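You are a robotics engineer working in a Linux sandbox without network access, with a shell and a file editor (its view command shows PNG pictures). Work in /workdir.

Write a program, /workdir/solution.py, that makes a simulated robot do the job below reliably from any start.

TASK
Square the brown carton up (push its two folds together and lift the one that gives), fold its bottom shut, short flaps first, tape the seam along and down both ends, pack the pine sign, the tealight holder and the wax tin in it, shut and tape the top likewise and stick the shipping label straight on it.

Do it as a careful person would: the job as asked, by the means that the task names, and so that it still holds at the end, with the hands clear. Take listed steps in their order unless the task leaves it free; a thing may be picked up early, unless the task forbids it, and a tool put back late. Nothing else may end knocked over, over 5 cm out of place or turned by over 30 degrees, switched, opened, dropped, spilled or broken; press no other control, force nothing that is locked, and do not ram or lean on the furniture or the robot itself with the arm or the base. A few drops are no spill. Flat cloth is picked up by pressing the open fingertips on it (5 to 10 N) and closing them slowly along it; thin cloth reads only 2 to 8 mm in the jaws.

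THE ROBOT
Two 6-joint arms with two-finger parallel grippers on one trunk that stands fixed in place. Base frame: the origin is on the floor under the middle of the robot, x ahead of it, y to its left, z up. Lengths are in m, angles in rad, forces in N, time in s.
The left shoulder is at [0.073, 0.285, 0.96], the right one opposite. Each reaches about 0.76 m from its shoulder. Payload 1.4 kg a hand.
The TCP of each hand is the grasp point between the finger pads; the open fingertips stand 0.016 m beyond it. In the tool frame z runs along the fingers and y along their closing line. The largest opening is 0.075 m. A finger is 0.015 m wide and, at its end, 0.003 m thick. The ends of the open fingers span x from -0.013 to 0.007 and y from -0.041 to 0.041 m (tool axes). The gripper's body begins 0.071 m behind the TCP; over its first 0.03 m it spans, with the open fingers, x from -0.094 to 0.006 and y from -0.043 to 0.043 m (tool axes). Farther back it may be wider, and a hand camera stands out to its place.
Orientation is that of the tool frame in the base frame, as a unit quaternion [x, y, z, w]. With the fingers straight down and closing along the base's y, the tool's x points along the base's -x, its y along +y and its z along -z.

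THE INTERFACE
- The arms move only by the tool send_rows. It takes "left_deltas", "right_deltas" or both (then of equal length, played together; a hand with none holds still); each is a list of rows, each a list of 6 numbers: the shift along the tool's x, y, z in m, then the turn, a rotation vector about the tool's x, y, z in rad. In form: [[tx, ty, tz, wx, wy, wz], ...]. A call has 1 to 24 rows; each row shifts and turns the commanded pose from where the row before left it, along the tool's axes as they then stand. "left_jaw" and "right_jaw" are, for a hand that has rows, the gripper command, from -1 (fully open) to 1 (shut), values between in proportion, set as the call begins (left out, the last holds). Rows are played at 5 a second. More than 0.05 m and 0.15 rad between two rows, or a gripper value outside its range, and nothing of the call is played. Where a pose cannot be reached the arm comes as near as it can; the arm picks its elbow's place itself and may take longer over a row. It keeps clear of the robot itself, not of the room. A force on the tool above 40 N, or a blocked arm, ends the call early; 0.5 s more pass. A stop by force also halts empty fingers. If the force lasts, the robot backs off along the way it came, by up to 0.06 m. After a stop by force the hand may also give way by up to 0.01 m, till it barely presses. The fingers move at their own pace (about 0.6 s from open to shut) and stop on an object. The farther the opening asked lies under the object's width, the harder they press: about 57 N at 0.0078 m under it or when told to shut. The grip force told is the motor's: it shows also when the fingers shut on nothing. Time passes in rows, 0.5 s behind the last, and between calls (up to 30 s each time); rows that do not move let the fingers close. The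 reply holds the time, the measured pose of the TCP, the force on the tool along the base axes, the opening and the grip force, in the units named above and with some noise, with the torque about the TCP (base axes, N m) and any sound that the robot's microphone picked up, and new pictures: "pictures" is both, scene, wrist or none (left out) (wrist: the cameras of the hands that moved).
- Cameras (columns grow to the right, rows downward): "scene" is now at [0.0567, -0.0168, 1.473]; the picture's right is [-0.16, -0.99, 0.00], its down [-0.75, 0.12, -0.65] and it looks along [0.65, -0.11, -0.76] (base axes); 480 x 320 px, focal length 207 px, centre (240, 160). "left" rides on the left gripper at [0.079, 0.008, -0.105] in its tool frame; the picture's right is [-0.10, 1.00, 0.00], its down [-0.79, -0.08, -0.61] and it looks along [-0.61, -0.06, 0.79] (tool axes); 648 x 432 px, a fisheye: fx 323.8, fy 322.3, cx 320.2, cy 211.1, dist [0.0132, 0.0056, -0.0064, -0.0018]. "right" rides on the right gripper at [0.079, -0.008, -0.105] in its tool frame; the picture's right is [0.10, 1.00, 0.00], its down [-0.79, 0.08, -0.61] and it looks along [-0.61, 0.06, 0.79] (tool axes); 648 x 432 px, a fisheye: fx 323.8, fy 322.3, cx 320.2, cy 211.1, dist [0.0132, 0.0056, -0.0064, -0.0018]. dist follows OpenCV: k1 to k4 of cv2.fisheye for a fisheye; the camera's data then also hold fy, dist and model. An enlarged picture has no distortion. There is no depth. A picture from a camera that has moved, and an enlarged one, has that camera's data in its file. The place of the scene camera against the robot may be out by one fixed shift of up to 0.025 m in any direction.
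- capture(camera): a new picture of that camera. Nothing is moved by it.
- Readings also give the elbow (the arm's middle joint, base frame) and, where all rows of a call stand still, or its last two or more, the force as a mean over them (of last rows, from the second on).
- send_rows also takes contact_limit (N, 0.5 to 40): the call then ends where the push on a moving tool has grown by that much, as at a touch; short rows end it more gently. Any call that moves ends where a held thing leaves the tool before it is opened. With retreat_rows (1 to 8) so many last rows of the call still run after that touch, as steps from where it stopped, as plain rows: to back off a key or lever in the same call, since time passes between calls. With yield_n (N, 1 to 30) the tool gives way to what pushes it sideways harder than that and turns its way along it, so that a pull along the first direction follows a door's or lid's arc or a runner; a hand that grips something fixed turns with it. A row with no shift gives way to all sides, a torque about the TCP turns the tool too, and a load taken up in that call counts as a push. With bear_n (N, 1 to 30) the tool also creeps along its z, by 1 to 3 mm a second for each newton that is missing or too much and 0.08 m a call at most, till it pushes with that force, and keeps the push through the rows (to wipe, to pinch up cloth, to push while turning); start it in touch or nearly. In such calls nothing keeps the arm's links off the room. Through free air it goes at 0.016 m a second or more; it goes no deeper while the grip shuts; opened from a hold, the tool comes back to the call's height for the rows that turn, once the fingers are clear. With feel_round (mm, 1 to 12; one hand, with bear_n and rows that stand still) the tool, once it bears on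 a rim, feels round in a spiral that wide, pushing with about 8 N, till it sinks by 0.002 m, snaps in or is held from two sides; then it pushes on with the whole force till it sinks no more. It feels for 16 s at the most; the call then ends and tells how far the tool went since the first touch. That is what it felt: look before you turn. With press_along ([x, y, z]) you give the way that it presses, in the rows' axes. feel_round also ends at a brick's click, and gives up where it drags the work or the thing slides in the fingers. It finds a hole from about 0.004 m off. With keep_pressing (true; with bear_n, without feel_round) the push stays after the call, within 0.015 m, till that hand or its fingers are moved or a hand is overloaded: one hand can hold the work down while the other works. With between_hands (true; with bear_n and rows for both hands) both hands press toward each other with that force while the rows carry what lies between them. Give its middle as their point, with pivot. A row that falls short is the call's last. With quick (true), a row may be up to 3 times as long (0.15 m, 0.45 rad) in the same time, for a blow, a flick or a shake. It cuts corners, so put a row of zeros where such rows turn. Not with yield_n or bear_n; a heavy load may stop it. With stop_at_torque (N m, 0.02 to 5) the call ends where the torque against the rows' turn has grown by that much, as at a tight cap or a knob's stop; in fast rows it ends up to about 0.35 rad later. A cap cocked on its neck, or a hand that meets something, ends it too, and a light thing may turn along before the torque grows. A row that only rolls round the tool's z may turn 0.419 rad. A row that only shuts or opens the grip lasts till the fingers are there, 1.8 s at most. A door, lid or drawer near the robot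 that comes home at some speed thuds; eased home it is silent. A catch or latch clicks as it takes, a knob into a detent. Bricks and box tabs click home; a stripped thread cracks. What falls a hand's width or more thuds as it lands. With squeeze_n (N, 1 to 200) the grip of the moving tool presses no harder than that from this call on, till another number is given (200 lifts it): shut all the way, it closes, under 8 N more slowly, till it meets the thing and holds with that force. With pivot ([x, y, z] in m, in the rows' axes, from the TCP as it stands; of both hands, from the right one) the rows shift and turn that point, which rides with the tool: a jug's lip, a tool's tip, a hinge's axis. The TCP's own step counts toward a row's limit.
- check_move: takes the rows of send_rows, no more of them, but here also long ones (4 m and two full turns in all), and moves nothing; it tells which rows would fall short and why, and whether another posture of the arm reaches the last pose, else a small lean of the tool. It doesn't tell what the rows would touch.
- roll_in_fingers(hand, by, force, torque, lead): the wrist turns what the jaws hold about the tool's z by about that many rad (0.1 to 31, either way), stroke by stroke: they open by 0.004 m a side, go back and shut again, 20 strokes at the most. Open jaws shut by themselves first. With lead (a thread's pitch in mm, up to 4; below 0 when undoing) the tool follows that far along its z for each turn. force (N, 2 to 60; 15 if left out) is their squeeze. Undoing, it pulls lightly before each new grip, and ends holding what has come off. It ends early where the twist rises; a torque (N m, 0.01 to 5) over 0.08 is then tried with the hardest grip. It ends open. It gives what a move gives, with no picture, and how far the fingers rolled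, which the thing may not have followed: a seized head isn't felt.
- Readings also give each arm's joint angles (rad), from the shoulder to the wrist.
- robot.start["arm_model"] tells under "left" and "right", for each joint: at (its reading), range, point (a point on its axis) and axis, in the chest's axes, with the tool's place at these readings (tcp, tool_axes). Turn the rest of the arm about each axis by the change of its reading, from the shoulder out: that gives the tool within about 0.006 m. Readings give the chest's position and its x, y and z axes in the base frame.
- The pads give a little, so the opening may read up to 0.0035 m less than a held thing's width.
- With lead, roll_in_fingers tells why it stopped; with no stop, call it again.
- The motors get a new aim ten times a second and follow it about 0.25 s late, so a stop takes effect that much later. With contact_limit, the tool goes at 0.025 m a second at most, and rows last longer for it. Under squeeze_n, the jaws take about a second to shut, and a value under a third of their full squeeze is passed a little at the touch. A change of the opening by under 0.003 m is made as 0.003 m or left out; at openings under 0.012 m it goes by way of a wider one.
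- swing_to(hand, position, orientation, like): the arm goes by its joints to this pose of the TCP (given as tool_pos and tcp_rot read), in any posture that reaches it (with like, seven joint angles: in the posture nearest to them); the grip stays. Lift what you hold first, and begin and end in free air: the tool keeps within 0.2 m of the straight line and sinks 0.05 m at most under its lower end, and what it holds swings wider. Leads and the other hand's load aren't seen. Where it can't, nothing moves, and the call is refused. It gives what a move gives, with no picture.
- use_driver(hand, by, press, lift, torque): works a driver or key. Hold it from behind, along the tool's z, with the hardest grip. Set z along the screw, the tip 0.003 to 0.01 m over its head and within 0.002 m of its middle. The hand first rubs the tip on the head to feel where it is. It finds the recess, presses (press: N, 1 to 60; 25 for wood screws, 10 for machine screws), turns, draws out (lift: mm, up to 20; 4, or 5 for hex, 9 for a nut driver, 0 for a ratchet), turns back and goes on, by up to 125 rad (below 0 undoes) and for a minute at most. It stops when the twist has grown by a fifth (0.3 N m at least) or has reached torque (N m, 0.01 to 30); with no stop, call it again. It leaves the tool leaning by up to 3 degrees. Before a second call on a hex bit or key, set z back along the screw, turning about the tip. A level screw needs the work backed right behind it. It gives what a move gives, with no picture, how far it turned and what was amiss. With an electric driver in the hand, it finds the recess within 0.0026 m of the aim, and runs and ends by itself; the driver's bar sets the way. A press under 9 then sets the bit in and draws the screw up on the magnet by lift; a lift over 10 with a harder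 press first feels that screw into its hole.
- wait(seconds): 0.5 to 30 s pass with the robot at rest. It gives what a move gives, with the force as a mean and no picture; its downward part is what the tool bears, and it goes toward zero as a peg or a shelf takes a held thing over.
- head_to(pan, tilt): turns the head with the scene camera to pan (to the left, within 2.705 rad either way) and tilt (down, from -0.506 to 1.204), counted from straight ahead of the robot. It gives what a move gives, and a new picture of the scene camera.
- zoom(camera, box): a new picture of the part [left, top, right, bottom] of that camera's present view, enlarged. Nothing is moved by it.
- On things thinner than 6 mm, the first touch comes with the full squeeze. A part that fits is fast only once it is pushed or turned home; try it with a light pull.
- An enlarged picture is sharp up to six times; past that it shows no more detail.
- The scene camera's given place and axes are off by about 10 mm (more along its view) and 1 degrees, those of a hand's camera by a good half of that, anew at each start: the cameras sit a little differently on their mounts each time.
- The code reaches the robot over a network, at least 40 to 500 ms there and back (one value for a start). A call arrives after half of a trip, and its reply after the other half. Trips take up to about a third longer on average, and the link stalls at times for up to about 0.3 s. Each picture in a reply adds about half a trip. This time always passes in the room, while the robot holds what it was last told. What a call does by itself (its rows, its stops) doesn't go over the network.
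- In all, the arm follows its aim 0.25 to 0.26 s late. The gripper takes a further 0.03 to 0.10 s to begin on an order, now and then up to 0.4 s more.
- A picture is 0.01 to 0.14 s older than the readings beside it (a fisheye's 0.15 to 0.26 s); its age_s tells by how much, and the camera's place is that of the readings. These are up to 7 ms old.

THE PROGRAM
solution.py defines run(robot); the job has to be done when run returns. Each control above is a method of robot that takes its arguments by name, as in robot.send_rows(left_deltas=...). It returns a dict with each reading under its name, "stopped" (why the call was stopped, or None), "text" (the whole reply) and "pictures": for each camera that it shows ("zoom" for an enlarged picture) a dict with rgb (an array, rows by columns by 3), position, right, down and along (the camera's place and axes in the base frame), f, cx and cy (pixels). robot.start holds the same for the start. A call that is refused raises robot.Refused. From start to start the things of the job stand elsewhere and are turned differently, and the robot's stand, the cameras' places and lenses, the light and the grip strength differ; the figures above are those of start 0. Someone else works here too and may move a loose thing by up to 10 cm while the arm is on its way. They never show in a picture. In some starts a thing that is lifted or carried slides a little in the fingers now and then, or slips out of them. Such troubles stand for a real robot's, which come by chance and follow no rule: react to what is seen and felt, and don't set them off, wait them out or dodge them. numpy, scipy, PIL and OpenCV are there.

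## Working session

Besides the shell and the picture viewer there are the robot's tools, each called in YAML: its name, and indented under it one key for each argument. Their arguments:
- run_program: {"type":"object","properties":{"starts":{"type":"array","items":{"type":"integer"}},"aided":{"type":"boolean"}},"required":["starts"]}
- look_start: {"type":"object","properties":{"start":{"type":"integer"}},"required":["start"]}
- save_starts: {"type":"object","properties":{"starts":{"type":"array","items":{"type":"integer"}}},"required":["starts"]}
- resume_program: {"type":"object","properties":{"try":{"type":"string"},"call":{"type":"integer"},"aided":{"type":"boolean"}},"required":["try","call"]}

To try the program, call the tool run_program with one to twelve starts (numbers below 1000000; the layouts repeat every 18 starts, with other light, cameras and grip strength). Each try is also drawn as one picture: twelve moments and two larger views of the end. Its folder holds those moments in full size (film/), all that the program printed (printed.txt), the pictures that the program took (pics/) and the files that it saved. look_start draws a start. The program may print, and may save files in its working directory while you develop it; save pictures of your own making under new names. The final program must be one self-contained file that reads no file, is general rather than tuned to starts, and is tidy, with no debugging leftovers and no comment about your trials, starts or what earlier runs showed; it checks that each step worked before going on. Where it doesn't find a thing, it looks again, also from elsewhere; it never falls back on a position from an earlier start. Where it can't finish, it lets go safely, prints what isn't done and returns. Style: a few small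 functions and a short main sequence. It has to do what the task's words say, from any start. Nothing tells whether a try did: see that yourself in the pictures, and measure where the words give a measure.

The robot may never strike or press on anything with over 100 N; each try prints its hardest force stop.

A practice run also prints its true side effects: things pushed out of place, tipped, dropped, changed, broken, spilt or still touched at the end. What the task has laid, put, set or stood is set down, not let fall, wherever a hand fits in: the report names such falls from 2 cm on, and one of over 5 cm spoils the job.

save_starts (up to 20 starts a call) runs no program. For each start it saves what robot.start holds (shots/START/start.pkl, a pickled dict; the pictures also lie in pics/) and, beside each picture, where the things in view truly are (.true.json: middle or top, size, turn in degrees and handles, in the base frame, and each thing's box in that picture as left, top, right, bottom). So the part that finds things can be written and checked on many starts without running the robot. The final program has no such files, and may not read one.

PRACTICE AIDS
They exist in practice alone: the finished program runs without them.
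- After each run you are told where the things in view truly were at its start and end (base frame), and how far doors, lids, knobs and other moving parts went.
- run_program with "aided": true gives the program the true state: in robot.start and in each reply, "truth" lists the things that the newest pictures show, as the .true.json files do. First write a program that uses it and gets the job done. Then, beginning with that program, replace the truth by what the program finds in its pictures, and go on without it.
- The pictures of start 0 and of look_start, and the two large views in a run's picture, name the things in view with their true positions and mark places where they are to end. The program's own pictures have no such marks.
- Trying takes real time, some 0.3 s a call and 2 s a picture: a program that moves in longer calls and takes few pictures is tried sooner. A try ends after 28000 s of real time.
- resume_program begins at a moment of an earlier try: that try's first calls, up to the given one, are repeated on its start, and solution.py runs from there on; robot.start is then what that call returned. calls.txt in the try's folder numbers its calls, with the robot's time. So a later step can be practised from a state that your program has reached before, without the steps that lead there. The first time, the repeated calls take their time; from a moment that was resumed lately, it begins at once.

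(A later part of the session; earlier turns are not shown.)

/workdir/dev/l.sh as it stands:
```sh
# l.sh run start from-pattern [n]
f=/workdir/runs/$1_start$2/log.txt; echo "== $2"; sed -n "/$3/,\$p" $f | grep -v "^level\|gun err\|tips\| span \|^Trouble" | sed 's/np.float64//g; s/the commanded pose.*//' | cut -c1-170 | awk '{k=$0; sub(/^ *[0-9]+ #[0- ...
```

```bash
cd /workdir && cat src/d_head.py src/i_pack.py; cat dev/st.py dev/oo.py; sed -n 1,200p dev/aid.py | cut -c1-200 | head -60
```

```text
class Eyes:
    """The head camera, and what is known of the things on the table."""

    def __init__(self, robot, arms):
        self.robot, self.arms, self.things = robot, arms, arms.things
        self.mount, self.whole, self.site = np.zeros(6), None, None
        self.box, self.or_else, self.lying_gun, self.gun_places = Carton(on_table([0.4, 0]), 0, LYING, FLAT), [], None, {}

    def hidden(self, with_load=True):
        return np.vstack([self.arms.body(hand)[:None if with_load else BODY_BALLS] for hand in SIDE])

    def overview(self):
        self.whole = View(self.robot.head_to(pan=0, tilt=1.0)['pictures']['scene'], self.mount, None, self.hidden())
        return self.whole

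    def look(self, point, size, with_load=True):
        """An enlarged picture that reaches size up and down from a point."""
        half = min(160, size * self.whole.focal / ((point - self.whole.eye) @ self.whole.axes[:, 2])) * np.array([1.5, 1])
        middle = np.clip(self.whole.project(point), half, [480, 320] - half)
        reply = self.robot.zoom(camera='scene', box=[int(v) for v in (*(middle - half), *(middle + half))])
        hidden = self.hidden(with_load)
        return View(reply['pictures']['zoom'], self.mount, self.whole, hidden[norm(hidden[:, :3] - self.whole.eye) < norm(point - self.whole.eye) + size / 2])

    def board(self, name, size, colour, near, swing):
        middle = self.whole.peak(colour, BOARD, 0.22, near, (0.28, 0.32))
        view, shape = self.look(middle, 0.24), slab(size, TABLE)
        x = fit(view, shape, colour, [*middle[:2], 0], 0.08, swing)
        if view.quality(shape(x), colour)[1] > 0.08:
            self.things[name] = standing(x, size, TABLE)
        expect(name in self.things, f'the {name} is not found')
        return view, shape, x

    def take_stock(self):
        """Find everything anew; gives the sights that the camera can be checked by."""
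        self.overview()
        sights = [self.board('black board', BLACK_BOARD, 'black', (0.5, 0.38), 30),
                  self.board('red board', RED_BOARD, 'maroon', (0.45, -0.4), 90),
                  self.find_carton(self.whole.peak('card', TABLE + 0.03, 0.25, (0.42, 0), (0.25, 0.4)))]
        middle, board = self.box.middle, self.things['black board']
        self.things['feeder'] = Block(board.middle + board.axes @ [0.083, 0.072, 0.045], board.axes, np.array([0.069, 0.06, 0.0375]))
        self.things['leaflet'] = leaflet(fit(self.whole, leaflet_shape, 'grey', [middle[0] + 0.2, middle[1], 0], 0.13, 5))
        self.gun()
        return sights

    def survey(self):
        """Find the things, and how the camera sits: by the things' sizes and by the robot's own plate."""
        self.mount[0] -= plate_offset(self.overview())
        self.mount = calibrate(self.take_stock() + [(self.whole, plate_shape, ZERO)], self.mount)
        self.take_stock()

    def gauge_arms(self):
        """The arms are not quite where they read. Find their faults from how their cameras and the head see the leaflet."""
        arms, sheet = self.arms, self.things['leaflet']
        head = self.look(sheet.middle - 0.1 * sheet.axes[:, 0], 0.2)
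        sheet = leaflet(head.refine(leaflet_shape, [*(sheet.middle - sheet.axes @ [0.1, 0, 0.154])[:2], yaw_of(sheet.axes[:, 0])], [0.01, 0.01, 3]))
        head_marks, shots = marks(head.picture['rgb'], head.project, sheet), []
        for hand in SIDE:
            for pose in gauging_poses(arms, hand):
                with contextlib.suppress(Trouble):
                    arms.travel(**{hand: pose})
                    arms.reply = self.robot.wait(seconds=0.5)
                    picture = self.robot.capture(camera=hand)['pictures'][hand]
                    shots.append(hand_shot(hand, arms.angles(hand), picture, head, head_marks, sheet))
            arms.park(hand)
            expect(sum(shot.hand == hand for shot in shots) >= 7, f'the {hand} hand does not see the leaflet')
        faults, miss = arm_faults(shots, head.eye, sheet)  # DEV print('gauge', len(shots), round(miss, 2), np.degrees(faults[:, :6]).round(1).tolist(), (1000 * faults[:, 6:]).round().tolist())
        expect(miss < 2.5, 'the arms are not gauged')
        self.mount[1] -= faults[:, 7].mean()
        faults[:, 7] -= faults[:, 7].mean()
        for hand, fault in zip(SIDE, faults):
            q = solve(hand, arms.aim(hand).tcp, arms.aim(hand).axes)[0]
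            FAULTS[hand] = fault
            arms.arm[hand].aim = Pose(*chain(hand, q)[:2], ZERO, ZERO)

    def foresee(self, **changes):
        self.box = self.box._replace(**changes)
        self.things['carton'] = self.box.block()

    def shows_carton(self, view, box, plainly):
        shown, edges, colour = view.quality(solid(box.faces()), 'card')
        return shown > 0.25 and (edges > 0.16 and colour > 0.25 or not plainly and edges > 0.085 and colour > 0.5)

    def carton_place(self):
        """The carton, when only its place can have changed."""
        return self.carton(stiff=True)

    def carton(self, stiff=False, **changes):
        """The carton, looked for where it should be after the given changes, and then around there."""
        self.foresee(**changes)
        view = self.look(self.box.block().middle, 0.19)
        box = fit_carton(view, self.box, stiff=stiff)
        if np.abs(np.subtract(box.flaps, self.box.flaps)).max() > 25:
            box = fit_carton(view, box._replace(skew=self.box.skew))
        if self.shows_carton(view, box, True):
            self.foresee(**box._asdict())
        else:
            self.find_carton(self.box.middle, box)
        return self.box

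    def find_carton(self, middle, *likely):
        """Look for the carton in a wide picture, in each of the ways that it may lie."""
        view, found = self.look(middle, 0.27), list(likely)
        for box in (self.box, *self.or_else):
            for skew in {LYING: (FLAT, 32, 54, 83), BOTTOM_UP: (90, 45)[:1 + (max(box.flaps) < 30)]}.get(box.turns, [90]):
                guess = box._replace(foot=on_table(middle), skew=skew)
                found.append(fit_carton(view, guess._replace(foot=2 * guess.foot - on_table(guess.middle)), 0.11, 40))
            found.append(fit_carton(view, box))
        box = max(found, key=lambda box: view.merit(solid(box.faces()), 'card') * (1.15 if any(box is other for other in likely) else 1))
        expect(self.shows_carton(view, box, False), 'the carton is not found')
        self.box = box
        self.foresee()
        return view, lambda x: solid(box._replace(foot=on_table(x), yaw=x[2], skew=FLAT).faces()), carton_numbers(box)[:3]

    def good(self, name):
        """One of the goods, looked for around where it was, then all over the right half of the table."""
        board = self.things['red board']
        was, (colour, swing) = self.things.get(name, board), COLOUR_AND_SWING[name]
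        for middle, reach in ((was.middle, 0.11), (board.middle, 0.2), (board.middle + 0.25 * LEFT, 0.2)):
            view = self.look(middle, reach + 0.05)
            x = fit(view, good_shape(name, BOARD), colour, [*middle[:2], yaw_of(was.axes[:, 0])], reach, swing)
            foot = BOARD if board.gap(on_table(x) + 0.005 * UP) < 0 else TABLE
            x = fit(view, good_shape(name, foot), colour, x, 0.016, min(swing, 5))
            shown, edges, coloured = view.quality(good_shape(name, foot)(x), colour)  # DEV overlay(view, '%s q%.2f %.2f %.2f' % (name, shown, edges, coloured), good_shape(name, foot)(x))
            if shown > 0.3 and edges > 0.15 and coloured > 0.33:
                self.things[name] = standing(x, GOODS[name], foot)
                return self.things[name]
        raise Trouble(f'the {name} is not found')

    def label(self):
        """The label on its feeder; its x points away from the robot."""
        was, shape = self.things.get('label', self.things['feeder']), slab(LABEL, LABEL_HEIGHT)
        view = self.look(was.middle, 0.15)
        x = fit(view, shape, 'white', [*view.peak('white', LABEL_HEIGHT, 0.07, was.middle, (0.11, 0.11))[:2], yaw_of(was.axes[:, 0])], 0.024, 15)
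        shown, edges, coloured = view.quality(shape(x), 'white')  # DEV overlay(view, 'label q%.2f %.2f %.2f' % (shown, edges, coloured), shape(x)); print('label', x)
        expect(shown > 0.3 and edges > 0.15 and coloured > 0.5, 'the label is not found')
        self.things['label'] = standing(x, LABEL, LABEL_HEIGHT)
        return self.things['label']

    def held_label(self, tcp, axes):
        """The middle of the hanging label's free end, and the way that it points."""
        view, edge = self.look(tcp + 0.05 * axes[:, 2], 0.11, with_load=False), tcp - 0.004 * axes[:, 2]
        x = np.array([*edge[:2], yaw_of(axes[:, 2]), edge[2], 0, -np.degrees(np.arcsin(axes[2, 2])), 20])
        x = view.search(hanging_label, x, view.paint('white'), 0.02, 10, 0.004)[0]
        x = view.refine(hanging_label, x, [0.01, 0.01, 4, 0.003, 3, 5, 10], (8, 6, 3, 2))
        shown, edges, coloured = view.quality(hanging_label(x), 'white')  # DEV overlay(view, 'held q%.2f %.2f %.2f' % (shown, edges, coloured), hanging_label(x)); print('held label', x, self.th().get('shipping label'))
        expect(edges > 0.15 and coloured > 0.4, 'the label is not seen in the hand')
        start, run = hanging_label(x)[1][-1]
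        return start + run / 2, x[2]

    def stuck_label(self, place):
        """By how much the label that lies near a place on the carton is askew."""
        view, shape = self.look(place, 0.12), slab(LABEL, place[2] - 0.002)
        x = fit(view, shape, 'white', [*place[:2], self.box.yaw + 90], 0.04, 20)  # DEV overlay(view, 'stuck q%.2f %.2f %.2f' % view.quality(shape(x), 'white'), shape(x)); print('stuck', np.round(1000 * (x[:2] - place[:2])), round(x[2] - 90 - self.box.yaw, 1), self.th().get('shipping label'))
        expect(view.quality(shape(x), 'white')[2] > 0.5, 'the label is not on the carton')
        return x[2] - 90 - self.box.yaw

    def foresee_gun(self, gun):
        self.lying_gun, self.things['gun'] = gun, gun.block()

    def gun(self):
        """The lying gun, looked for where it should be and by its red hub."""
        def shape(x):
            return gun_shape(lying_gun(x))

        board = self.things['black board'].middle
        view = self.look(board, 0.22)
        found = [fit(view, shape, 'red', [*view.peak('red', BOARD + 0.055, 0.075, board, (0.28, 0.28))[:2], 0], 0.009, 180)]
        if self.lying_gun:
            known = np.array([*self.lying_gun.hub[:2], yaw_of(self.lying_gun.axes[:, 0])])
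            found += [known, fit(view, shape, 'red', known, 0.012, 5)]
        x = max(found, key=lambda x: view.merit(shape(x), 'red'))
        expect(view.quality(shape(x), 'red')[1] > 0.14, 'the tape gun is not found')
        self.foresee_gun(lying_gun(x))
        return self.lying_gun

    def held_gun(self, guess):
        view = self.look(guess.roller + guess.axes @ [-0.1, 0.03, 0], 0.14, with_load=False)
        gun = fit_held_gun(view, guess, self.arms.where('left', ZERO))
        expect(self.arms.gap('left') > 0.012 and view.quality(gun_shape(gun), 'red')[2] > 0.25, 'the tape gun is not seen in the hand')
        return gun


# ---------------------------------------------------------------- packing

Stowage = namedtuple('Stowage', 'grip spins across tilt level')
STOWAGE = {'pine sign': Stowage(0.005, (0, 180), 0.032, 16, 0.008),
           'tealight holder': Stowage(0.022, (0, 90, 180, 270), -0.027, -17, 0.006),
           'wax tin': Stowage(0.009, range(0, 360, 15), 0.032, 14, 0.027)}


def packing_place(arms, eyes):
    """As near to the right shoulder as the goods' board allows."""
    def at(y):
        return Carton(on_table([eyes.site[0], y]), 0, UPRIGHT)

    return at(*best(lambda y: min(board_gaps(arms, at(y))[1], 0.03) - 0.2 * abs(y + 0.08), np.arange(-0.08, 0.04, 0.01))).foot


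def pick_good(arms, eyes, name):
    """Take it by its sides, from above."""
    def grasp(good, spin, ahead, aside):
        axes = good.axes @ yawed(spin) @ turn(LEFT, -ahead) @ turn(AHEAD, aside) @ down()
        return Pose(good.middle + (STOWAGE[name].grip + 0.03 * sin(abs(aside)) - good.half[2]) * UP, axes)

    def merit(good, spin, ahead, aside):
        pose = grasp(good, spin, ahead, aside)
        tips = pose.point + np.outer([-0.04, 0.04], pose.axes[:, 1])
        beside = min([0.015] + [arms.things[other].gap(tips).min() for other in GOODS if other in arms.things and other != name])
        return min(0.01, joints('right', [pose, pose.back(0.06)])[1].min() / 6) + beside / 3 - 0.0002 * abs(ahead) - 0.0001 * abs(aside)

    def best_grasp(good):
        return grasp(good, *best(lambda *style: merit(good, *style), STOWAGE[name].spins, (0, -7, 7, -14, 14), (0, -7, 7, -14, 14, -21, 21)))

    arms.arm['right'].take()
    good = approach(arms, lambda: eyes.good(name), lambda good: dict(right=best_grasp(good).back(0.06)), opening=0.075)
    pose, (length, width, height) = best_grasp(good), GOODS[name]
    arms.move(step=0.01, rest=1, right=pose)
    expect(arms.lag('right')[2] > -0.009, f'the fingers have come down on the {name}')
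    arms.grip(right=0)
    expect(abs(arms.gap('right') - width) < 0.007, f'the {name} is not between the fingers')
    arms.arm['right'].take([(x, 0, 0.006, 0.028) for x in np.linspace(-0.5, 0.5, 3) * (length - width)], 0.6, ZERO, pose)
    arms.things.pop(name)
    arms.move(step=0.015, right=pose.back(0.05))


def stow_good(arms, eyes, name):
    """Lower it through the carton's middle, where alone the hand has room, and lean the hand to set it down at one side."""
    def inside(box, k, height, aside=0):
        lowest = plan.level + plan.grip + 0.026 * sin(abs(k * plan.tilt))
        axes = box.axes @ turn(AHEAD, aside) @ turn(LEFT, -k * plan.tilt) @ down(90)
        return Pose(box.foot + k * plan.across * box.across + (lowest + height) * UP, axes)

    def above_carton(box):
        return inside(box, 0, 0.205 - plan.level, *best(lambda aside: min(0.15, joints('right', [inside(box, 0, 0.2, aside)])[1][0]), (0, 4, 8, 12)))

    plan, width = STOWAGE[name], GOODS[name][1]
    box = approach(arms, eyes.carton_place, lambda box: dict(right=above_carton(box)))
    arms.move(step=0.012, rest=1, right=inside(box, 0, 0.125 - plan.level))
    arms.trim('right', AHEAD, LEFT)
    arms.move(step=0.01, rest=1, right=[inside(box, 0.2, 0.07 - plan.level), inside(box, 1, 0.012)])
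    arms.trim('right')
    arms.move(step=0.005, rest=2, right=inside(box, 1, -0.004))  # DEV log(arms, 'set %s' % fmt(1000 * arms.lag('right')))
    expect(arms.lag('right')[2] > -0.025 and abs(arms.gap('right') - width) < 0.007, f'the {name} does not get to the bottom')
    arms.arm['right'].take()
    arms.grip(right=width + 0.009)
    arms.move(step=0.012, right=[inside(box, 1, 0).back(0.035), inside(box, 0.2, 0.09 - plan.level), inside(box, 0, 0.125 - plan.level), above_carton(box)])


def open_up(arms, eyes):
    """Bring the carton near the goods and splay its short flaps, to make room for the hand."""
    ease_short_flaps(arms, eyes, packing_place(arms, eyes), (-70, -25))
    arms.park()
    for name in GOODS:
        eyes.good(name)


def pack(arms, eyes, name):
    pick_good(arms, eyes, name)
    stow_good(arms, eyes, name)
    arms.park('right')
exec(open('/workdir/dev/off.py').read())
import types
def state(run,call):
    st=pickle.load(open(f'/workdir/runs/{run}/s_{call}.pkl','rb')); s0=pickle.load(open('/workdir/shots/0/start.pkl','rb'))
    arms=Arms(types.SimpleNamespace(start=dict(s0))); e=Eyes(None,arms); FAULTS.update(st['faults']); e.__dict__.update(st['e']); e.box=Carton(*e.box); e.lying_gun=Gun(*e.lying_gun)
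    arms.things.update({k:Block(*t) for k,t in st['things'].items()}); e.gun_places={k:Gun(*v) for k,v in st['more'].items()}
    for i,h in enumerate(SIDE):
        a=arms.arm[h]; a.__dict__.update(st['arm'][h]); a.aim=Pose(*a.aim); tcp,R,_=chain(h,st['q'][6*i:6*i+6],AS_TOLD); arms.reply[h+'_tool_pos']=tcp; arms.reply[h+'_tcp_rot']=Rot.from_matrix(R).as_quat()
    return arms,e
def why(arms,hand,poses,ignore=('carton',),opening=0):
    q,m=joints(hand,poses); b=balls(hand,q,opening,arms.arm[hand].held); lim=np.minimum(q-LOW,HIGH-q).min(0); n=balls(hand,q,opening,fault=AS_TOLD)
    out={'J%d'%(lim.argmin()+1):lim.min()/6,'reach':m.min()/6+1e-6,'table':(b[...,2]-TABLE-b[...,3]).min(),'plate':(PLATE.gap(b[...,:3])-b[...,3]).min(),'nplate':(PLATE.gap(n[...,:3])-n[...,3]).min(),'self':apart(b[...,:2,:],b[...,11:,:]).min()}
    out.update({n:(t.gap(b[...,:3])-b[...,3]).min() for n,t in arms.things.items() if n not in ignore}); k=min(out,key=out.get); return '%s %.0f'%(k[:6],1000*out[k])
def to_faces(box,b):
    F=box.faces(); d=b[...,None,:3]-F[:,0]; u=np.clip((d*F[:,1]).sum(-1)/(F[:,1]**2).sum(-1),0,1); v=np.clip((d*F[:,2]).sum(-1)/(F[:,2]**2).sum(-1),0,1)
    return norm(d-u[...,None]*F[:,1]-v[...,None]*F[:,2])-b[...,None,3]
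import sys,glob,cv2,numpy as np
# oo.py run cols scale start:call,call ...
a=sys.argv[1:]; ims=[]
for spec in a[3:]:
    s,calls=spec.split(':')
    fs=sorted(glob.glob('/workdir/runs/%s_start%s/o_*.jpg'%(a[0],s)))
    for c in calls.split(','):
        if '-' in c: lo,hi=map(int,c.split('-')); ims+=[cv2.imread(f) for f in fs if lo<=int(f[-8:-4])<=hi]
        else: ims.append(cv2.imread(min(fs,key=lambda f:abs(int(f[-8:-4])-int(c)))))
cols,sc=int(a[1]),float(a[2]); ims=[cv2.resize(i,None,fx=sc,fy=sc,interpolation=cv2.INTER_AREA) for i in ims]; ims+=[ims[0]*0]*(-len(ims)%cols)
cv2.imwrite('/workdir/pics/a.png',np.vstack([np.hstack(ims[i:i+cols]) for i in range(0,len(ims),cols)])); print(len(ims))
# ======== development only: truth-backed eyes, logging ========
import pickle, os
np.set_printoptions(precision=3, suppress=True, linewidth=160)
def carton_fit(th):
    def model(x):
        K=Rot.from_rotvec(x[3:6]).as_matrix(); H,L,W=K.T; a=x[6]; d=-np.cos(a)*L+np.sin(a)*W; n=np.sin(a)*L+np.cos(a)*W; o=x[:3]
        side={'front':(o-0.075*d-0.00175*W,L,0.051),'back':(o+0.075*d+0.00175*W,-L,0.051),'left':(o+0.105*L+0.00175*n,d,0.047),'right':(o-0.105*L-0.00175*n,-d,0.047)}
        r=[]
        for k,(p,ax,h) in side.items():
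            t=th.get('brown carton %s wall'%k)
            if t: r+=[*(p-t['centre']),*(0.1*(H+t['axis'])),0.1*(a-np.radians(180-t['now'] if k=='back' else t['now']))]
            for e,sg in (('bottom',1),('top',-1)):
                t=th.get('brown carton %s %s flap'%(k,e))
                if t: r+=[*(p-sg*h*H-t['pivot']),*(0.1*(sg*ax-t['axis']))]
        return r+[1e-5*(a-np.pi/2)]*7
    top=None
    for b in (0,1.57,-1.57,3.0):
        s=least_squares(model,[0.4,0,0.82,0,b,0,1.4])
        if top is None or s.cost<top.cost: top=s
        if top.cost<2e-5: break
    x=top.x
    return x[:3],Rot.from_rotvec(x[3:6]).as_matrix(),np.degrees(x[6])
def true_carton(th,old):
    o,K,a=carton_fit(th); yaw=yaw_of(K[:,1])-90; H=yawed(yaw).T@K[:,0]
    pitch=np.degrees(np.arctan2(-H[2],H[0])); turns=int(round(pitch/90))%4
    foot=on_table(o+(0.075*cos(a)*K[:,1] if turns==0 else 0))
    names={1:('front bottom','back bottom','left bottom','right bottom'),3:('back top','front top','left top','right top')}.get(turns)
    flaps=tuple(th.get('brown carton %s flap'%n,{'now':old.flaps[i]})['now'] for i,n in enumerate(names)) if names else (0,0,0,0)
    box=Carton(foot,yaw,turns,a,flaps)
    return box,(wrap(pitch,90),np.degrees(np.arcsin(K[2,1])),o[2]-box.middle[2])
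def true_gun(t,G0):
    c=np.array(t['centre']); d=np.array(t['handles'][0])-c
    def f(w):
        G=Rot.from_rotvec(w).as_matrix()@G0; n=G[:,0]
        return [*((G@[-0.0935,-0.017,0]-d)/0.0005),(np.degrees(np.arccos(np.clip(G[2,2],-1,1)))-t['tilt'])/0.3,*(0.02*w),wrap(yaw_of(n)-t['yaw'])/0.5]
    G=yawed(t['yaw']) if t['tilt']<3 else Rot.from_rotvec(least_squares(f,np.zeros(3)).x).as_matrix()@G0
    return Gun(c+G@[0.1415,-0.0505,0],G)
def true_block(t):
    lo,hi=t['foot_top_z']; return Block(np.array([*t['centre'][:2],(lo+hi)/2]),yawed(t['yaw']),np.array([*t['size'][:2],hi-lo])/2)
LAST={}
def overlay(v,name,*shapes):
    im=(v.picture['rgb']*(0.65+0.35*v.open)[...,None]).astype(np.uint8)
    for s in shapes:
        for u in v.project(Sketch(s,v.eye,0.005).points): cv2.circle(im,tuple(int(k) for k in np.round(u)),0,(0,255,255),-1)
    cv2.putText(im,'%d %s'%(CALLS[0],name),(4,14),0,0.5,(255,255,0),1); cv2.imwrite('o_%04d.jpg'%CALLS[0],im[...,::-1])
def show_box(b): return '%d (%.3f %.3f) y%.0f a%.0f%s'%(b.turns,*b.foot[:2],b.yaw,b.skew,np.round(b.flaps).astype(int) if b.turns%2 else '')
class DevEyes(Eyes):
    said=None
    def look(s,*a,**k):
        s.view=v=Eyes.look(s,*a,**k); import sys; pic=dict(v.picture); pic['rgb']=cv2.imencode('.png',pic['rgb'])[1]
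        with open('data.pkl','ab') as f:
            pickle.dump(dict(tag=sys._getframe(1).f_code.co_name,call=CALLS[0],pic=pic,truth=LAST.get('truth'),mount=s.mount.copy(),box=s.box and tuple(s.box),hidden=s.hidden(k.get('with_load',True)),
                whole=None if s.whole.picture is getattr(s,'kept',None) else s.whole.picture,pose={h:s.arms.reading(h) for h in SIDE},things={k:tuple(t) for k,t in s.things.items()}),f)
        s.kept=s.whole.picture; return v
    def th(s): return {t['name']:t for t in LAST.get('truth') or []}
    def shows_carton(s,view,box,plainly):
        ok=Eyes.shows_carton(s,view,box,plainly); q=view.quality(solid(box.faces()),'card'); overlay(view,show_box(box)+' q%.2f %.2f %.2f'%q,solid(box.faces())); text='BOX '+show_box(box); th=s.th()
        if sum('wall' in n or 'flap' in n for n in th)>=4:
            t,off=true_carton(th,box); e=1000*(box.foot-t.foot)[:2]
            if t.turns!=box.turns or np.abs(e).max()>6 or abs(t.yaw-box.yaw)>2.5 or abs(t.skew-box.skew)>2.5 or np.abs(np.subtract(t.flaps,box.flaps)).max()>6: text+=' TRUE '+show_box(t)
```

```bash
cd /workdir && for s in 5 10 15; do echo == $s; grep -n "" runs/162_start$s/log.txt | awk -F: '{print}' | sed -n 1,200p | grep -B14 -A2 "stopped" | head -19 | cut -c1-230; done; sed -n 60,200p dev/aid.py | cut -c1-220 | grep -n "def \|FORCES" | head -60
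```

```text
== 5
7: 210 #106 STEP 1 laying the tape gun aside
8: 210 #107 > pick_gun
9: 250 #121 STEP 2 squaring the carton up
10: 250 #122 > lay_out
11: 267 #130 BOX 0 (0.393 0.028) y2 a2
12: 267 #130 > push_folds
13:level {'left': np.float64(0.0021197800506565006), 'right': np.float64(0.0009865746165884709)} 0.0059
14: 279 #136 span 2 9 352.8 1.9 (-6 4 -2) (-1 -4 -5)
15: 281 #137 span 9 12 350.5 2.3 (-7 5 -2) (1 -3 4)
16: 283 #138 span 11 17 347.1 3.3 (-7 6 -2) (1 -5 1)
17: 284 #139 span 13 20 345.0 2.1 (-7 7 -3) (1 -6 0)
18: 287 #140 span 28 19 336.3 8.7 (-7 7 -3) (4 -7 -8)
19: 290 #141 span 45 13 315.0 21.3 (-6 5 -3) (4 -20 -18)
20: 290 #142 BOX 0 (0.395 0.024) y1 a54
21:Trouble squaring the carton up: the arm was stopped: stopped in row 3 (left hand): the force on the tool passed its limit at 40 N (the readings are from after the stop); the commanded pose is now the measured one
22:#144 T square_up>push_folds>push>play: the arm was stopped: stopped in row 3 (left hand): the force on the tool passed its limit at 40 N (the reading
23: 296 #145 > let_go
24:     #153 heard: thud
== 10
5: 174 #98 BOX 0 (0.402 0.186) y-6 a2 ?
6: 174 #102 STEP 1 laying the tape gun aside
7: 174 #103 > pick_gun
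8: 208 #118 STEP 2 squaring the carton up
9: 208 #119 > lay_out
10: 208 #119 > push_folds
11:level {'left': np.float64(-0.002770068008524634), 'right': np.float64(0.0010230271529334594)} 0.006
12: 220 #125 span 2 9 351.9 1.9 (-3 2 -2) (-4 -5 -2)
13: 222 #126 span 9 12 350.2 1.7 (-4 5 -3) (-3 -4 4)
14: 224 #127 span 11 17 346.9 3.3 (-6 6 -3) (-5 -6 2)
15: 225 #128 span 13 20 344.5 2.4 (-6 7 -3) (-6 -7 0)
16: 228 #129 span 28 19 333.8 10.7 (-6 6 -3) (-8 -14 -18)
17: 230 #130 span 45 13 303.0 30.8 (0 15 -3) (-7 -32 -34)
18: 230 #131 BOX 0 (0.401 0.176) y-7 a65
19:Trouble squaring the carton up: the arm was stopped: stopped in row 7 (left hand): the force on the tool passed its limit at 40 N (the readings are from after the stop); the commanded pose is now the measured one
20:#133 T square_up>push_folds>push>play: the arm was stopped: stopped in row 7 (left hand): the force on the tool passed its limit at 40 N (the reading
21: 236 #134 > let_go
22: 251 #147 BOX 0 (0.366 0.197) y-3 a28
== 15
11: 228 #107 > pick_gun
12: 228 #108 gun err [11.  6.  0.] tilt 0
13: 270 #121 STEP 2 squaring the carton up
14: 270 #122 > lay_out
15: 270 #122 > push_folds
16: 279 #125 BOX 0 (0.312 -0.014) y-3 a2 TRUE 0 (0.305 -0.014) y-2 a2
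17:level {'left': np.float64(0.0038153428283643825), 'right': np.float64(0.006641648846994481)} 0.0067
18: 287 #128 span 2 9 346.9 10.1 (-8 3 -4) (-4 -11 -10)
19: 289 #129 span 9 12 344.8 2.0 (-6 4 -3) (-2 -11 -4)
20: 291 #130 span 11 17 342.0 2.9 (-5 6 -4) (-1 -11 -6)
21: 293 #131 span 13 20 340.4 1.6 (-4 7 -5) (0 -11 -6)
22: 296 #132 span 28 19 334.5 5.9 (-5 8 -4) (2 -9 -7)
23: 299 #133 span 45 13 322.6 11.9 (-5 6 -4) (2 -9 -10)
24: 299 #134 BOX 0 (0.315 -0.017) y-4 a45 TRUE 0 (0.308 -0.017) y-4 a45
25:Trouble squaring the carton up: the arm was stopped: stopped in row 7 (left hand): the force on the tool passed its limit at 43 N (the readings are from after the stop); the commanded pose is now the measured one
26:#136 T square_up>push_folds>push>play: the arm was stopped: stopped in row 7 (left hand): the force on the tool passed its limit at 43 N (the reading
27: 306 #137 > let_go
28:     #141 heard: thud
7:    def gun(s):
13:    def held_gun(s,guess):
21:def print(*a):
24:def say(*a):
27:def troubled(arms,eyes,title,trouble):
31:def steps(arms,eyes,last=99):
37:def log(arms,text): print('%4.0f #%d %s'%(arms.reply['time'],CALLS[0],text))
40:    def __init__(s,r): s._r=r; s.start=r.start; s.Refused=r.Refused
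41:    def __getattr__(s,n):
42:        def call(**k):
49:def traced(name):
51:    def g(arms,*a,**k):
55:CROP=np.s_[80:293,160:480]; ONLY=None; TRACE=set(); SHOW='wrist'; FORCES=False; SPLIT=0; LOCAL=False
56:def fmt(v): return '('+' '.join('%d'%round(k) for k in v)+')'
58:def move(s,*a,**k):
64:def traced_move(s,name,*a,**k):
67:        hands=[h for h in SIDE if h in k]; text=' '.join('%s%s%s'%(h[0].upper(),fmt(1000*s.lag(h)),'F'+fmt(s.reply[h+'_force']) if FORCES else '') for h in hands); th={}
84:def route(s,hand,goal,other,ignore):
90:def row(s,aim):
97:def save(name=None):
106:def restore(run):
112:def run(robot):
122:def peek(arms,hand,eye,target,name='peek'):
131:def ends(arms,eyes):
```

```bash
cd /workdir && sed -n 80,193p dev/aid.py | cut -c1-260; ls runs/162_start10 | head -30; sed -n 128,136p runs/162_start10/calls.txt | cut -c1-300
```

```text
def print(*a):
    with open('log.txt','a') as f: builtins.print(*a,file=f)
    if LOUD[0]: builtins.print(*a)
def say(*a):
    print(*a)
    if not LOUD[0]: builtins.print(*a)
def troubled(arms,eyes,title,trouble):
    import traceback; tb=traceback.extract_tb(trouble.__traceback__)
    say('#%d T %s: %s'%(CALLS[0],'>'.join(f.name for f in tb[1:] if f.name not in ('g','expect','move','traced_move','call')),str(trouble)[:110])); save()
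    if eyes.whole is not None: overlay(eyes.look(eyes.box.middle+0.04*UP,0.27),'trouble')
def steps(arms,eyes,last=99):
    while STEP[0]<min(last+1,len(STEPS)):
        log(arms,'STEP %d %s'%(STEP[0],STEPS[STEP[0]][0])); save()
        if not attempt(arms,eyes,*STEPS[STEP[0]]): say('FAILED step',STEP[0],'#%d'%CALLS[0]); return
        STEP[0]+=1
    save(); say('DONE to step',STEP[0]-1,'#%d'%CALLS[0])
def log(arms,text): print('%4.0f #%d %s'%(arms.reply['time'],CALLS[0],text))
CALLS=[0]
class Counted:
    def __init__(s,r): s._r=r; s.start=r.start; s.Refused=r.Refused
    def __getattr__(s,n):
        def call(**k):
            CALLS[0]+=1; r=getattr(s._r,n)(**k); LAST['truth']=r.get('truth')
            extra=[l for l in r.get('text','').split('\n') if l and not l.startswith(('time','left','right','chest','head','stops so far','stopped in','picture','zoom','truth'))]
            extra+=[l.replace('out of reach, approached as far as the arm can:','') for l in r.get('text','').split('\n') if 'out of reach' in l]
            if extra and n=='send_rows': print('     #%d'%CALLS[0],' | '.join(extra)[:150])
            return r
        return call
def traced(name):
    f=globals()[name]
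    def g(arms,*a,**k):
        log(arms,'> '+name); save(); return f(arms,*a,**k)
    g.__name__=name; globals()[name]=g
for n in 'lay_out push_folds press_over shift stand_up lay_down ease_short_flaps fold_short_flaps shut_long_flaps crease_long_flaps tow pick_gun tack run_strip pick_good stow_good peel_label lay_label rub_label let_go'.split(): traced(n)
CROP=np.s_[80:293,160:480]; ONLY=None; TRACE=set(); SHOW='wrist'; FORCES=False; SPLIT=0; LOCAL=False
def fmt(v): return '('+' '.join('%d'%round(k) for k in v)+')'
_move=Arms.move
def move(s,*a,**k):
    import sys; fr=sys._getframe(1); name=fr.f_code.co_name
    n=min([len(k[h]) if isinstance(k[h],list) else 1 for h in SIDE if h in k])
    if name in TRACE and SPLIT and n>SPLIT:
        for i in range(0,n,SPLIT): traced_move(s,name,*a,**{**k,'rest':k.get('rest',0) if i+SPLIT>=n else 0,**{h:k[h][i:i+SPLIT] for h in SIDE if h in k}})
    else: traced_move(s,name,*a,**k)
def traced_move(s,name,*a,**k):
    _move(s,*a,**k)
    if name in TRACE:
        hands=[h for h in SIDE if h in k]; text=' '.join('%s%s%s'%(h[0].upper(),fmt(1000*s.lag(h)),'F'+fmt(s.reply[h+'_force']) if FORCES else '') for h in hands); th={}
        for h in ([h for h in hands if ONLY in (None,h)] if SHOW=='wrist' else ['zoom'] if SHOW=='zoom' else []):
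            if h=='zoom': v=EYE[0].look(np.mean([s.aim(h).point for h in hands],0),0.16); im=v.picture['rgb'].copy()
            else: r=s.robot.capture(camera=h); im=cv2.resize(r['pictures'][h]['rgb'][CROP],(480,320),interpolation=cv2.INTER_CUBIC); im=(255*(im/255)**0.7).astype(np.uint8)
            th.update({t['name']:t for t in LAST['truth'] or []})
            cv2.putText(im,'%d %s %s'%(CALLS[0],name,h),(4,14),0,0.5,(255,255,0),1); cv2.imwrite('o_%04d.jpg'%CALLS[0],im[...,::-1])
        if sum('wall' in n or 'flap' in n for n in th)>=2:
            t,off=true_carton(th,EYE[0].box); text+=' T '+show_box(t)+(' OFF %.0f %.0f %.3f'%off if max(abs(off[0]),abs(off[1]),500*abs(off[2]))>2.5 else '')
            if LOCAL:
                o,K,_=carton_fit(th); text+=' in '+' '.join(fmt(1000*K.T@(s.where(h)-o))+fmt(100*K.T@s.reading(h)[1][:,2]) for h in hands)
            elif t.turns==0: text+=''.join(' %s%.0f'%(''.join(w[0] for w in n.split()[2:4]),v['now']) for n,v in th.items() if 'flap' in n and abs(v['now'])>1)
        if 'red tape gun' in th and len(s.arm['left'].held):
            b=EYE[0].box; g0=MORE.get('hold',WORK_HOLD).gun(*s.reading('left')); g=true_gun(th['red tape gun'],g0.axes)
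            text+=' G%s rot%s apart %.0f'%(fmt(1000*(g.roller-b.top)@b.axes),fmt(np.degrees(Rot.from_matrix(g.axes@g0.axes.T).as_rotvec())@b.axes),1000*apart(s.body('left'),s.body('right')))
        log(s,' .%s %s'%(name[:5],text))
Arms.move=move; EYE=[]
_route=Arms.route
def route(s,hand,goal,other,ignore):
    q=_route(s,hand,goal,other,ignore); b=s.arm[hand].balls(q); g=np.minimum(s.clearance(b,ignore),apart(b,other))
    if g.min()<min(0.012,g[0]-0.004,g[-1]-0.004): print('     #%d ROUTE'%CALLS[0],hand,np.round(1000*g[::2]).astype(int))
    return q
Arms.route=route
_row=Arm.row
def row(s,aim):
    q,m=joints(s.name,[aim])
    if m[0]<-0.03 and CALLS[0]!=getattr(s,'warned',None): s.warned=CALLS[0]; print('     #%d REACH'%CALLS[0],s.name,aim.point,q[0].round(1),m.round(2))
    return _row(s,aim)
Arm.row=row

STEP=[0]
def save(name=None):
    e=EYE[0]; a=e.arms
    if e.whole is None: return
    st=dict(e={k:(tuple(v) if isinstance(v,tuple) else v) for k,v in e.__dict__.items() if k in('mount','box','site','table_edge','lying_gun')},whole=e.whole.picture,
        things={k:tuple(t) for k,t in a.things.items()},arm={h:{k:(tuple(v) if k in ('aim','origin') and v is not None else v) for k,v in a.arm[h].__dict__.items()} for h in SIDE},calls=CALLS[0],time=a.reply['time'],at=np.r_[a.reading('left')[0],a.reading('rig
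        more={k:tuple(v) for k,v in e.gun_places.items()},step=STEP[0],faults=dict(FAULTS),q=np.r_[a.angles('left'),a.angles('right')])
    pickle.dump(st,open('s_%d.pkl'%CALLS[0],'wb'))
    if name: log(a,'saved '+name)
MORE={}
def restore(run):
    import glob; p=np.r_[EYE[0].arms.angles('left'),EYE[0].arms.angles('right')]
    st=min((pickle.load(open(f,'rb')) for f in glob.glob('/workdir/runs/%s/s_*.pkl'%(run if '_' in run else run+'_*'))),key=lambda st:0.01*abs(st.get('time',0)-EYE[0].arms.reply['time'])+0.3*norm(st['q']-p)); FAULTS.update(st['faults']); e=EYE[0]; a=e.arms; e.
    a.things.update({k:Block(*t) for k,t in st['things'].items()}); CALLS[0]=st['calls']; e.gun_places={k:Gun(*v) for k,v in st['more'].items()}; STEP[0]=st.get('step',0)
    if abs(st['time']-a.reply['time'])>0.6: print('RESTORE MISMATCH',st['time'],a.reply['time'])
    for h in SIDE: a.arm[h].__dict__.update(st['arm'][h]); a.arm[h].aim=Pose(*a.arm[h].aim); a.arm[h].origin=a.arm[h].origin and Pose(*a.arm[h].origin)
def run(robot):
    import traceback
    robot=Counted(robot); arms=Arms(robot)
    EYE.append(EYES(robot,arms))
    try: main(arms,EYE[0])
    except Trouble as e: say('#%d TROUBLE %s'%(CALLS[0],e))
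    except Exception: say(traceback.format_exc()[-700:])
    robot.head_to(pan=2.5,tilt=-0.4)
EYES=DevEyes

def peek(arms,hand,eye,target,name='peek'):
    """wrist camera at eye looking at target"""
    c=np.array([0.079,0,-0.105]); v=unit(np.array([-0.61,0,0.79])); C=frame(v,np.array([0.79,0,0.61])); best_=None
    for spin in range(0,360,20):
        R=frame(target-eye,UP+0.01*AHEAD)@yawed(spin)@C.T; p=Pose(eye,R,ZERO,c); r=arms.room(opening=0,**{hand:[p]})
        if best_ is None or r>best_[0]: best_=r,p
    if best_[0]<0: print('peek no room',best_[0]); return
    arms.travel(opening=0,**{hand:best_[1]}); im=arms.robot.capture(camera=hand)['pictures'][hand]['rgb']; im=cv2.resize(im[56:376,84:564],(480,320)); im=(255*(im/255)**0.7).astype(np.uint8)
    cv2.putText(im,'%d %s %s'%(CALLS[0],name,hand),(4,14),0,0.5,(255,255,0),1); cv2.imwrite('o_%04d.jpg'%CALLS[0],im[...,::-1])
def ends(arms,eyes):
    b=eyes.box
    for h in SIDE: peek(arms,h,b.top+SIDE[h]*0.27*b.along+0.12*UP-0.05*b.across,b.top+SIDE[h]*0.105*b.along-0.03*UP)
    arms.park()
calls.txt
data.pkl
film
film.png
log.txt
o_0008.jpg
o_0009.jpg
o_0013.jpg
o_0014.jpg
o_0098.jpg
o_0099.jpg
o_0100.jpg
o_0101.jpg
o_0102.jpg
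o_0103.jpg
o_0104.jpg
o_0106.jpg
o_0118.jpg
o_0119.jpg
o_0120.jpg
o_0122.jpg
o_0131.jpg
o_0134.jpg
o_0147.jpg
o_0148.jpg
o_0149.jpg
o_0150.jpg
o_0152.jpg
o_0157.jpg
o_0160.jpg
128 225.2 s send_rows
129 227.7 s send_rows
130 230.5 s send_rows
131 230.6 s zoom
132 234.1 s send_rows
133 236.0 s send_rows
134 236.1 s zoom
135 237.6 s send_rows
136 239.2 s send_rows
```

```bash
cd /workdir && sh dev/l.sh 162 1 "STEP 3" 60; sh dev/l.sh 162 2 "STEP 12" 50
```

```text
== 1
 280 #157 STEP 3 standing it bottom up
 280 #158 BOX 0 (0.384 -0.142) y-1 a91 TRUE 0 (0.386 -0.134) y-1 a91
 280 #158 > shift
{'left': (10, 45), 'right': (10, 45)} [0.012, 0.012]
 280 #159 BOX 0 (0.384 -0.142) y-1 a91 TRUE 0 (0.386 -0.134) y-1 a91
 285 #161 BOX 0 (0.384 -0.143) y-1 a91 TRUE 0 (0.386 -0.134) y-1 a91
 294 #167 BOX 0 (0.416 -0.095) y-3 a91 TRUE 0 (0.418 -0.087) y-3 a91
 294 #167 > stand_up
 299 #169 BOX 0 (0.416 -0.095) y-3 a91 TRUE 0 (0.418 -0.087) y-3 a91
((0.035, 40), 0.02)
 299 #170 BOX 0 (0.416 -0.095) y-3 a91 TRUE 0 (0.418 -0.087) y-3 a91
 324 #182 BOX 1 (0.373 0.031) y1 a83[ 2  0 -1 -1] TRUE 1 (0.375 0.039) y2 a83[ 1 -3  0  0]
 324 #182 STEP 4 easing the short bottom flaps
 324 #182 > ease_short_flaps
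 324 #183 BOX 1 (0.373 0.030) y1 a83[ 2  0 -1  0] TRUE 1 (0.375 0.039) y2 a83[ 1 -3  0  0]
 331 #186 BOX 1 (0.372 0.031) y1 a83[ 2  0 -1  0] TRUE 1 (0.375 0.039) y2 a83[ 1 -3  0  0]
 352 #195 STEP 5 folding the short bottom flaps
 352 #196 BOX 1 (0.384 0.030) y1 a90[  1   0 -15 -12] TRUE 1 (0.386 0.038) y2 a89[  0  -3 -14 -14]
 352 #197 BOX 1 (0.385 0.030) y1 a90[  1   0 -15 -12] TRUE 1 (0.386 0.038) y2 a89[  0  -3 -14 -14]
 375 #209 BOX 1 (0.394 0.024) y1 a88[  1  -1 101  95] TRUE 1 (0.396 0.032) y1 a88[  0  -3 104 104]
 375 #209 STEP 6 shutting and taping the bottom
 375 #210 BOX 1 (0.394 0.024) y1 a87[  0  -1 102  95] TRUE 1 (0.396 0.032) y1 a88[  0  -3 104 104]
 375 #210 > shut_long_flaps
 375 #211 BOX 1 (0.394 0.024) y1 a88[  0  -1 102  95] TRUE 1 (0.396 0.032) y1 a88[  0  -3 104 104]
 375 #211 > tow
 375 #212 BOX 1 (0.394 0.024) y1 a88[  0  -1 102  95] TRUE 1 (0.396 0.032) y1 a88[  0  -3 104 104]
 386 #218 BOX 1 (0.378 0.031) y-25 a88[  0  -1 102  95] TRUE 1 (0.379 0.039) y-25 a88[ 0 -2 94 95]
 389 #221 BOX 1 (0.376 0.030) y-25 a88[ 1 -1 96 89] TRUE 1 (0.378 0.039) y-25 a88[ 0 -3 94 95]
 389 #221 > crease_long_flaps
 389 #222 BOX 1 (0.376 0.030) y-25 a88[ 1 -1 96 89] TRUE 1 (0.378 0.039) y-25 a88[ 0 -3 94 95]
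 406 #232 BOX 1 (0.416 -0.012) y-41 a87[21 45 97 89] TRUE 1 (0.418 -0.005) y-41 a87[20 32 94 95]
 406 #232 > tow
 406 #233 BOX 1 (0.416 -0.012) y-41 a87[21 45 97 89] TRUE 1 (0.418 -0.005) y-41 a87[20 32 94 95]
 411 #235 BOX 1 (0.416 -0.012) y-41 a87[21 45 97 89] TRUE 1 (0.417 -0.004) y-41 a87[20 32 94 95] Q 0.59 0.13 0.64
 411 #236 BOX 1 (0.417 -0.014) y-41 a87[19 30 95 -3] TRUE 1 (0.417 -0.004) y-41 a87[20 32 94 95]
 421 #242 BOX 1 (0.397 0.016) y-31 a87[19 30 95 -3] TRUE 1 (0.399 0.025) y-30 a88[19 45 94 95] OFF -3 -0 Q 0.61 0.09 0.54
 421 #243 BOX 1 (0.397 0.017) y-31 a90[15 47 95 90] TRUE 1 (0.399 0.025) y-30 a88[19 45 94 95] OFF -3 0
 425 #245 BOX 1 (0.387 0.029) y-28 a90[15 47 95 90] TRUE 1 (0.388 0.037) y-26 a88[19 45 94 95] OFF -3 0 Q 0.64 0.14 0.49
 425 #246 BOX 1 (0.387 0.029) y-28 a90[15 47 95 90] TRUE 1 (0.388 0.037) y-26 a88[19 45 94 95] OFF -3 0 Q 0.65 0.15 0.47
#246 T seal>shut_long_flaps>tow>carton>find_carton: the carton is not found
 425 #247 > let_go
 444 #258 BOX 1 (0.386 0.023) y-31 a87[18 35 96 88] ?
 444 #260 > shut_long_flaps
 444 #261 > crease_long_flaps
 459 #265 BOX 1 (0.386 0.023) y-31 a87[19 35 98 88] TRUE 1 (0.386 0.032) y-31 a87[19 32 94 95]
 469 #272 BOX 1 (0.430 -0.022) y-45 a87[20 51 95 89] TRUE 1 (0.432 -0.014) y-45 a87[20 32 94 95]
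 469 #272 > tow
 469 #273 BOX 1 (0.430 -0.022) y-45 a87[20 51 95 89] TRUE 1 (0.432 -0.014) y-45 a87[20 32 94 95]
 474 #275 BOX 1 (0.426 -0.019) y-46 a87[20 51 95 89] TRUE 1 (0.428 -0.010) y-45 a87[25 32 94 95] Q 0.57 0.12 0.78
 474 #276 BOX 1 (0.427 -0.019) y-46 a88[19 36 93 87] TRUE 1 (0.428 -0.010) y-45 a87[25 32 94 95]
 485 #282 BOX 1 (0.421 0.006) y-42 a88[19 36 93 87] TRUE 1 (0.410 0.014) y-41 a90[14 46 93 95] OFF -4 4 Q 0.66 0.04 0.83
 485 #283 BOX 1 (0.417 0.009) y-46 a95[ 12  48 107  89] TRUE 1 (0.410 0.014) y-41 a90[14 46 93 95] OFF -4 4 Q 0.66 0.10 0.84
 490 #285 BOX 1 (0.408 0.025) y-33 a95[ 12  48 107  89] TRUE 1 (0.401 0.030) y-28 a90[14 46 93 95] OFF -6 5 Q 0.65 0.06 0.84
 490 #286 BOX 1 (0.409 0.026) y-34 a93[ 43  50 106  87] TRUE 1 (0.401 0.030) y-28 a90[14 46 93 95] OFF -6 5 Q 0.68 0.10 0.79
 494 #288 BOX 1 (0.400 0.021) y-27 a93[ 43  50 106  87] TRUE 1 (0.391 0.030) y-24 a90[15 47 93 95] OFF -8 5 Q 0.65 0.06 0.78
 494 #289 BOX 1 (0.397 0.023) y-31 a97[ 47  54 106  88] TRUE 1 (0.391 0.030) y-24 a90[15 47 93 95] OFF -8 5 Q 0.65 0.08 0.75
#289 T seal>shut_long_flaps>tow>carton>find_carton: the carton is not found
FAILED step 6 #290
== 2
 776 #407 STEP 12 folding the short top flaps
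 776 #408 BOX 3 (0.387 -0.087) y-1 a90[  0 -47 -24 -24] ?
 785 #412 BOX 3 (0.387 -0.087) y-1 a90[  0 -47 -24 -24] TRUE 3 (0.388 -0.091) y-2 a87[  1  -1 -26 -27]
 803 #422 BOX 3 (0.392 -0.087) y-3 a90[  3 -33  90  99] TRUE 3 (0.393 -0.090) y-3 a88[ 0 -1 90 95]
 803 #422 STEP 13 shutting and taping the top
 803 #423 BOX 3 (0.392 -0.087) y-3 a90[  3 -33  89  99] TRUE 3 (0.393 -0.090) y-3 a88[ 0 -1 90 95]
 803 #423 > shut_long_flaps
 803 #424 BOX 3 (0.392 -0.087) y-3 a90[  3 -33  89 100] TRUE 3 (0.393 -0.090) y-3 a88[ 0 -1 90 95]
 803 #424 > tow
 803 #425 BOX 3 (0.392 -0.087) y-3 a90[  3 -33  89 100] TRUE 3 (0.393 -0.090) y-3 a88[ 0 -1 90 95]
     #425 REACH right [ 0.557 -0.145  0.923] [ 0.1  1.3  0.2  1.7  1.  -1.3] [-0.14]
 811 #427 BOX 3 (0.392 -0.087) y-3 a90[  3 -33  89 100] TRUE 3 (0.393 -0.090) y-3 a88[ 0 -1 90 95]
     #427 REACH right [ 0.516 -0.138  0.922] [ 0.1  1.3  0.2  2.   0.9 -1.4] [-0.42]
     #428 REACH right [ 0.498 -0.137  0.894] [ 0.1  1.4  0.2  1.9  1.  -1.3] [-0.37]
     #429 REACH right [ 0.498 -0.137  0.894] [ 0.1  1.4  0.2  1.9  1.  -1.3] [-0.37]
     #430 REACH right [ 0.498 -0.137  0.894] [ 0.1  1.4  0.2  1.9  1.  -1.3] [-0.37]
#431 T seal>shut_long_flaps>tow: the far flap is not between the fingers
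 817 #432 > let_go
     #432 REACH right [ 0.5   -0.122  0.887] [ 0.1  1.2  0.5  1.7  1.  -1.3] [-0.18]
     #435 REACH right [ 0.508 -0.129  0.897] [ 0.1  1.1  0.6  1.6  0.9 -1.4] [-0.06]
     #436 REACH right [ 0.535 -0.18   0.926] [ 0.   1.3  0.2  1.8  0.9 -1.4] [-0.27]
 831 #442 BOX 3 (0.392 -0.086) y-2 a90[  3 -31  86 102] ?
 831 #444 > shut_long_flaps
 831 #445 > tow
     #447 REACH right [ 0.554 -0.139  0.918] [ 0.1  1.3  0.2  1.7  0.9 -1.4] [-0.13]
 844 #449 BOX 3 (0.392 -0.086) y-2 a90[  3 -31  86 101] TRUE 3 (0.393 -0.090) y-3 a88[ 0 -1 90 95]
     #449 REACH right [ 0.514 -0.136  0.924] [ 0.1  1.3  0.2  1.9  0.9 -1.4] [-0.4]
     #450 REACH right [ 0.497 -0.135  0.895] [ 0.1  1.3  0.2  1.9  0.9 -1.3] [-0.35]
     #451 REACH right [ 0.497 -0.135  0.895] [ 0.1  1.3  0.2  1.9  0.9 -1.3] [-0.35]
#452 T seal>shut_long_flaps>tow: the far flap is not between the fingers
FAILED step 13 #453
```

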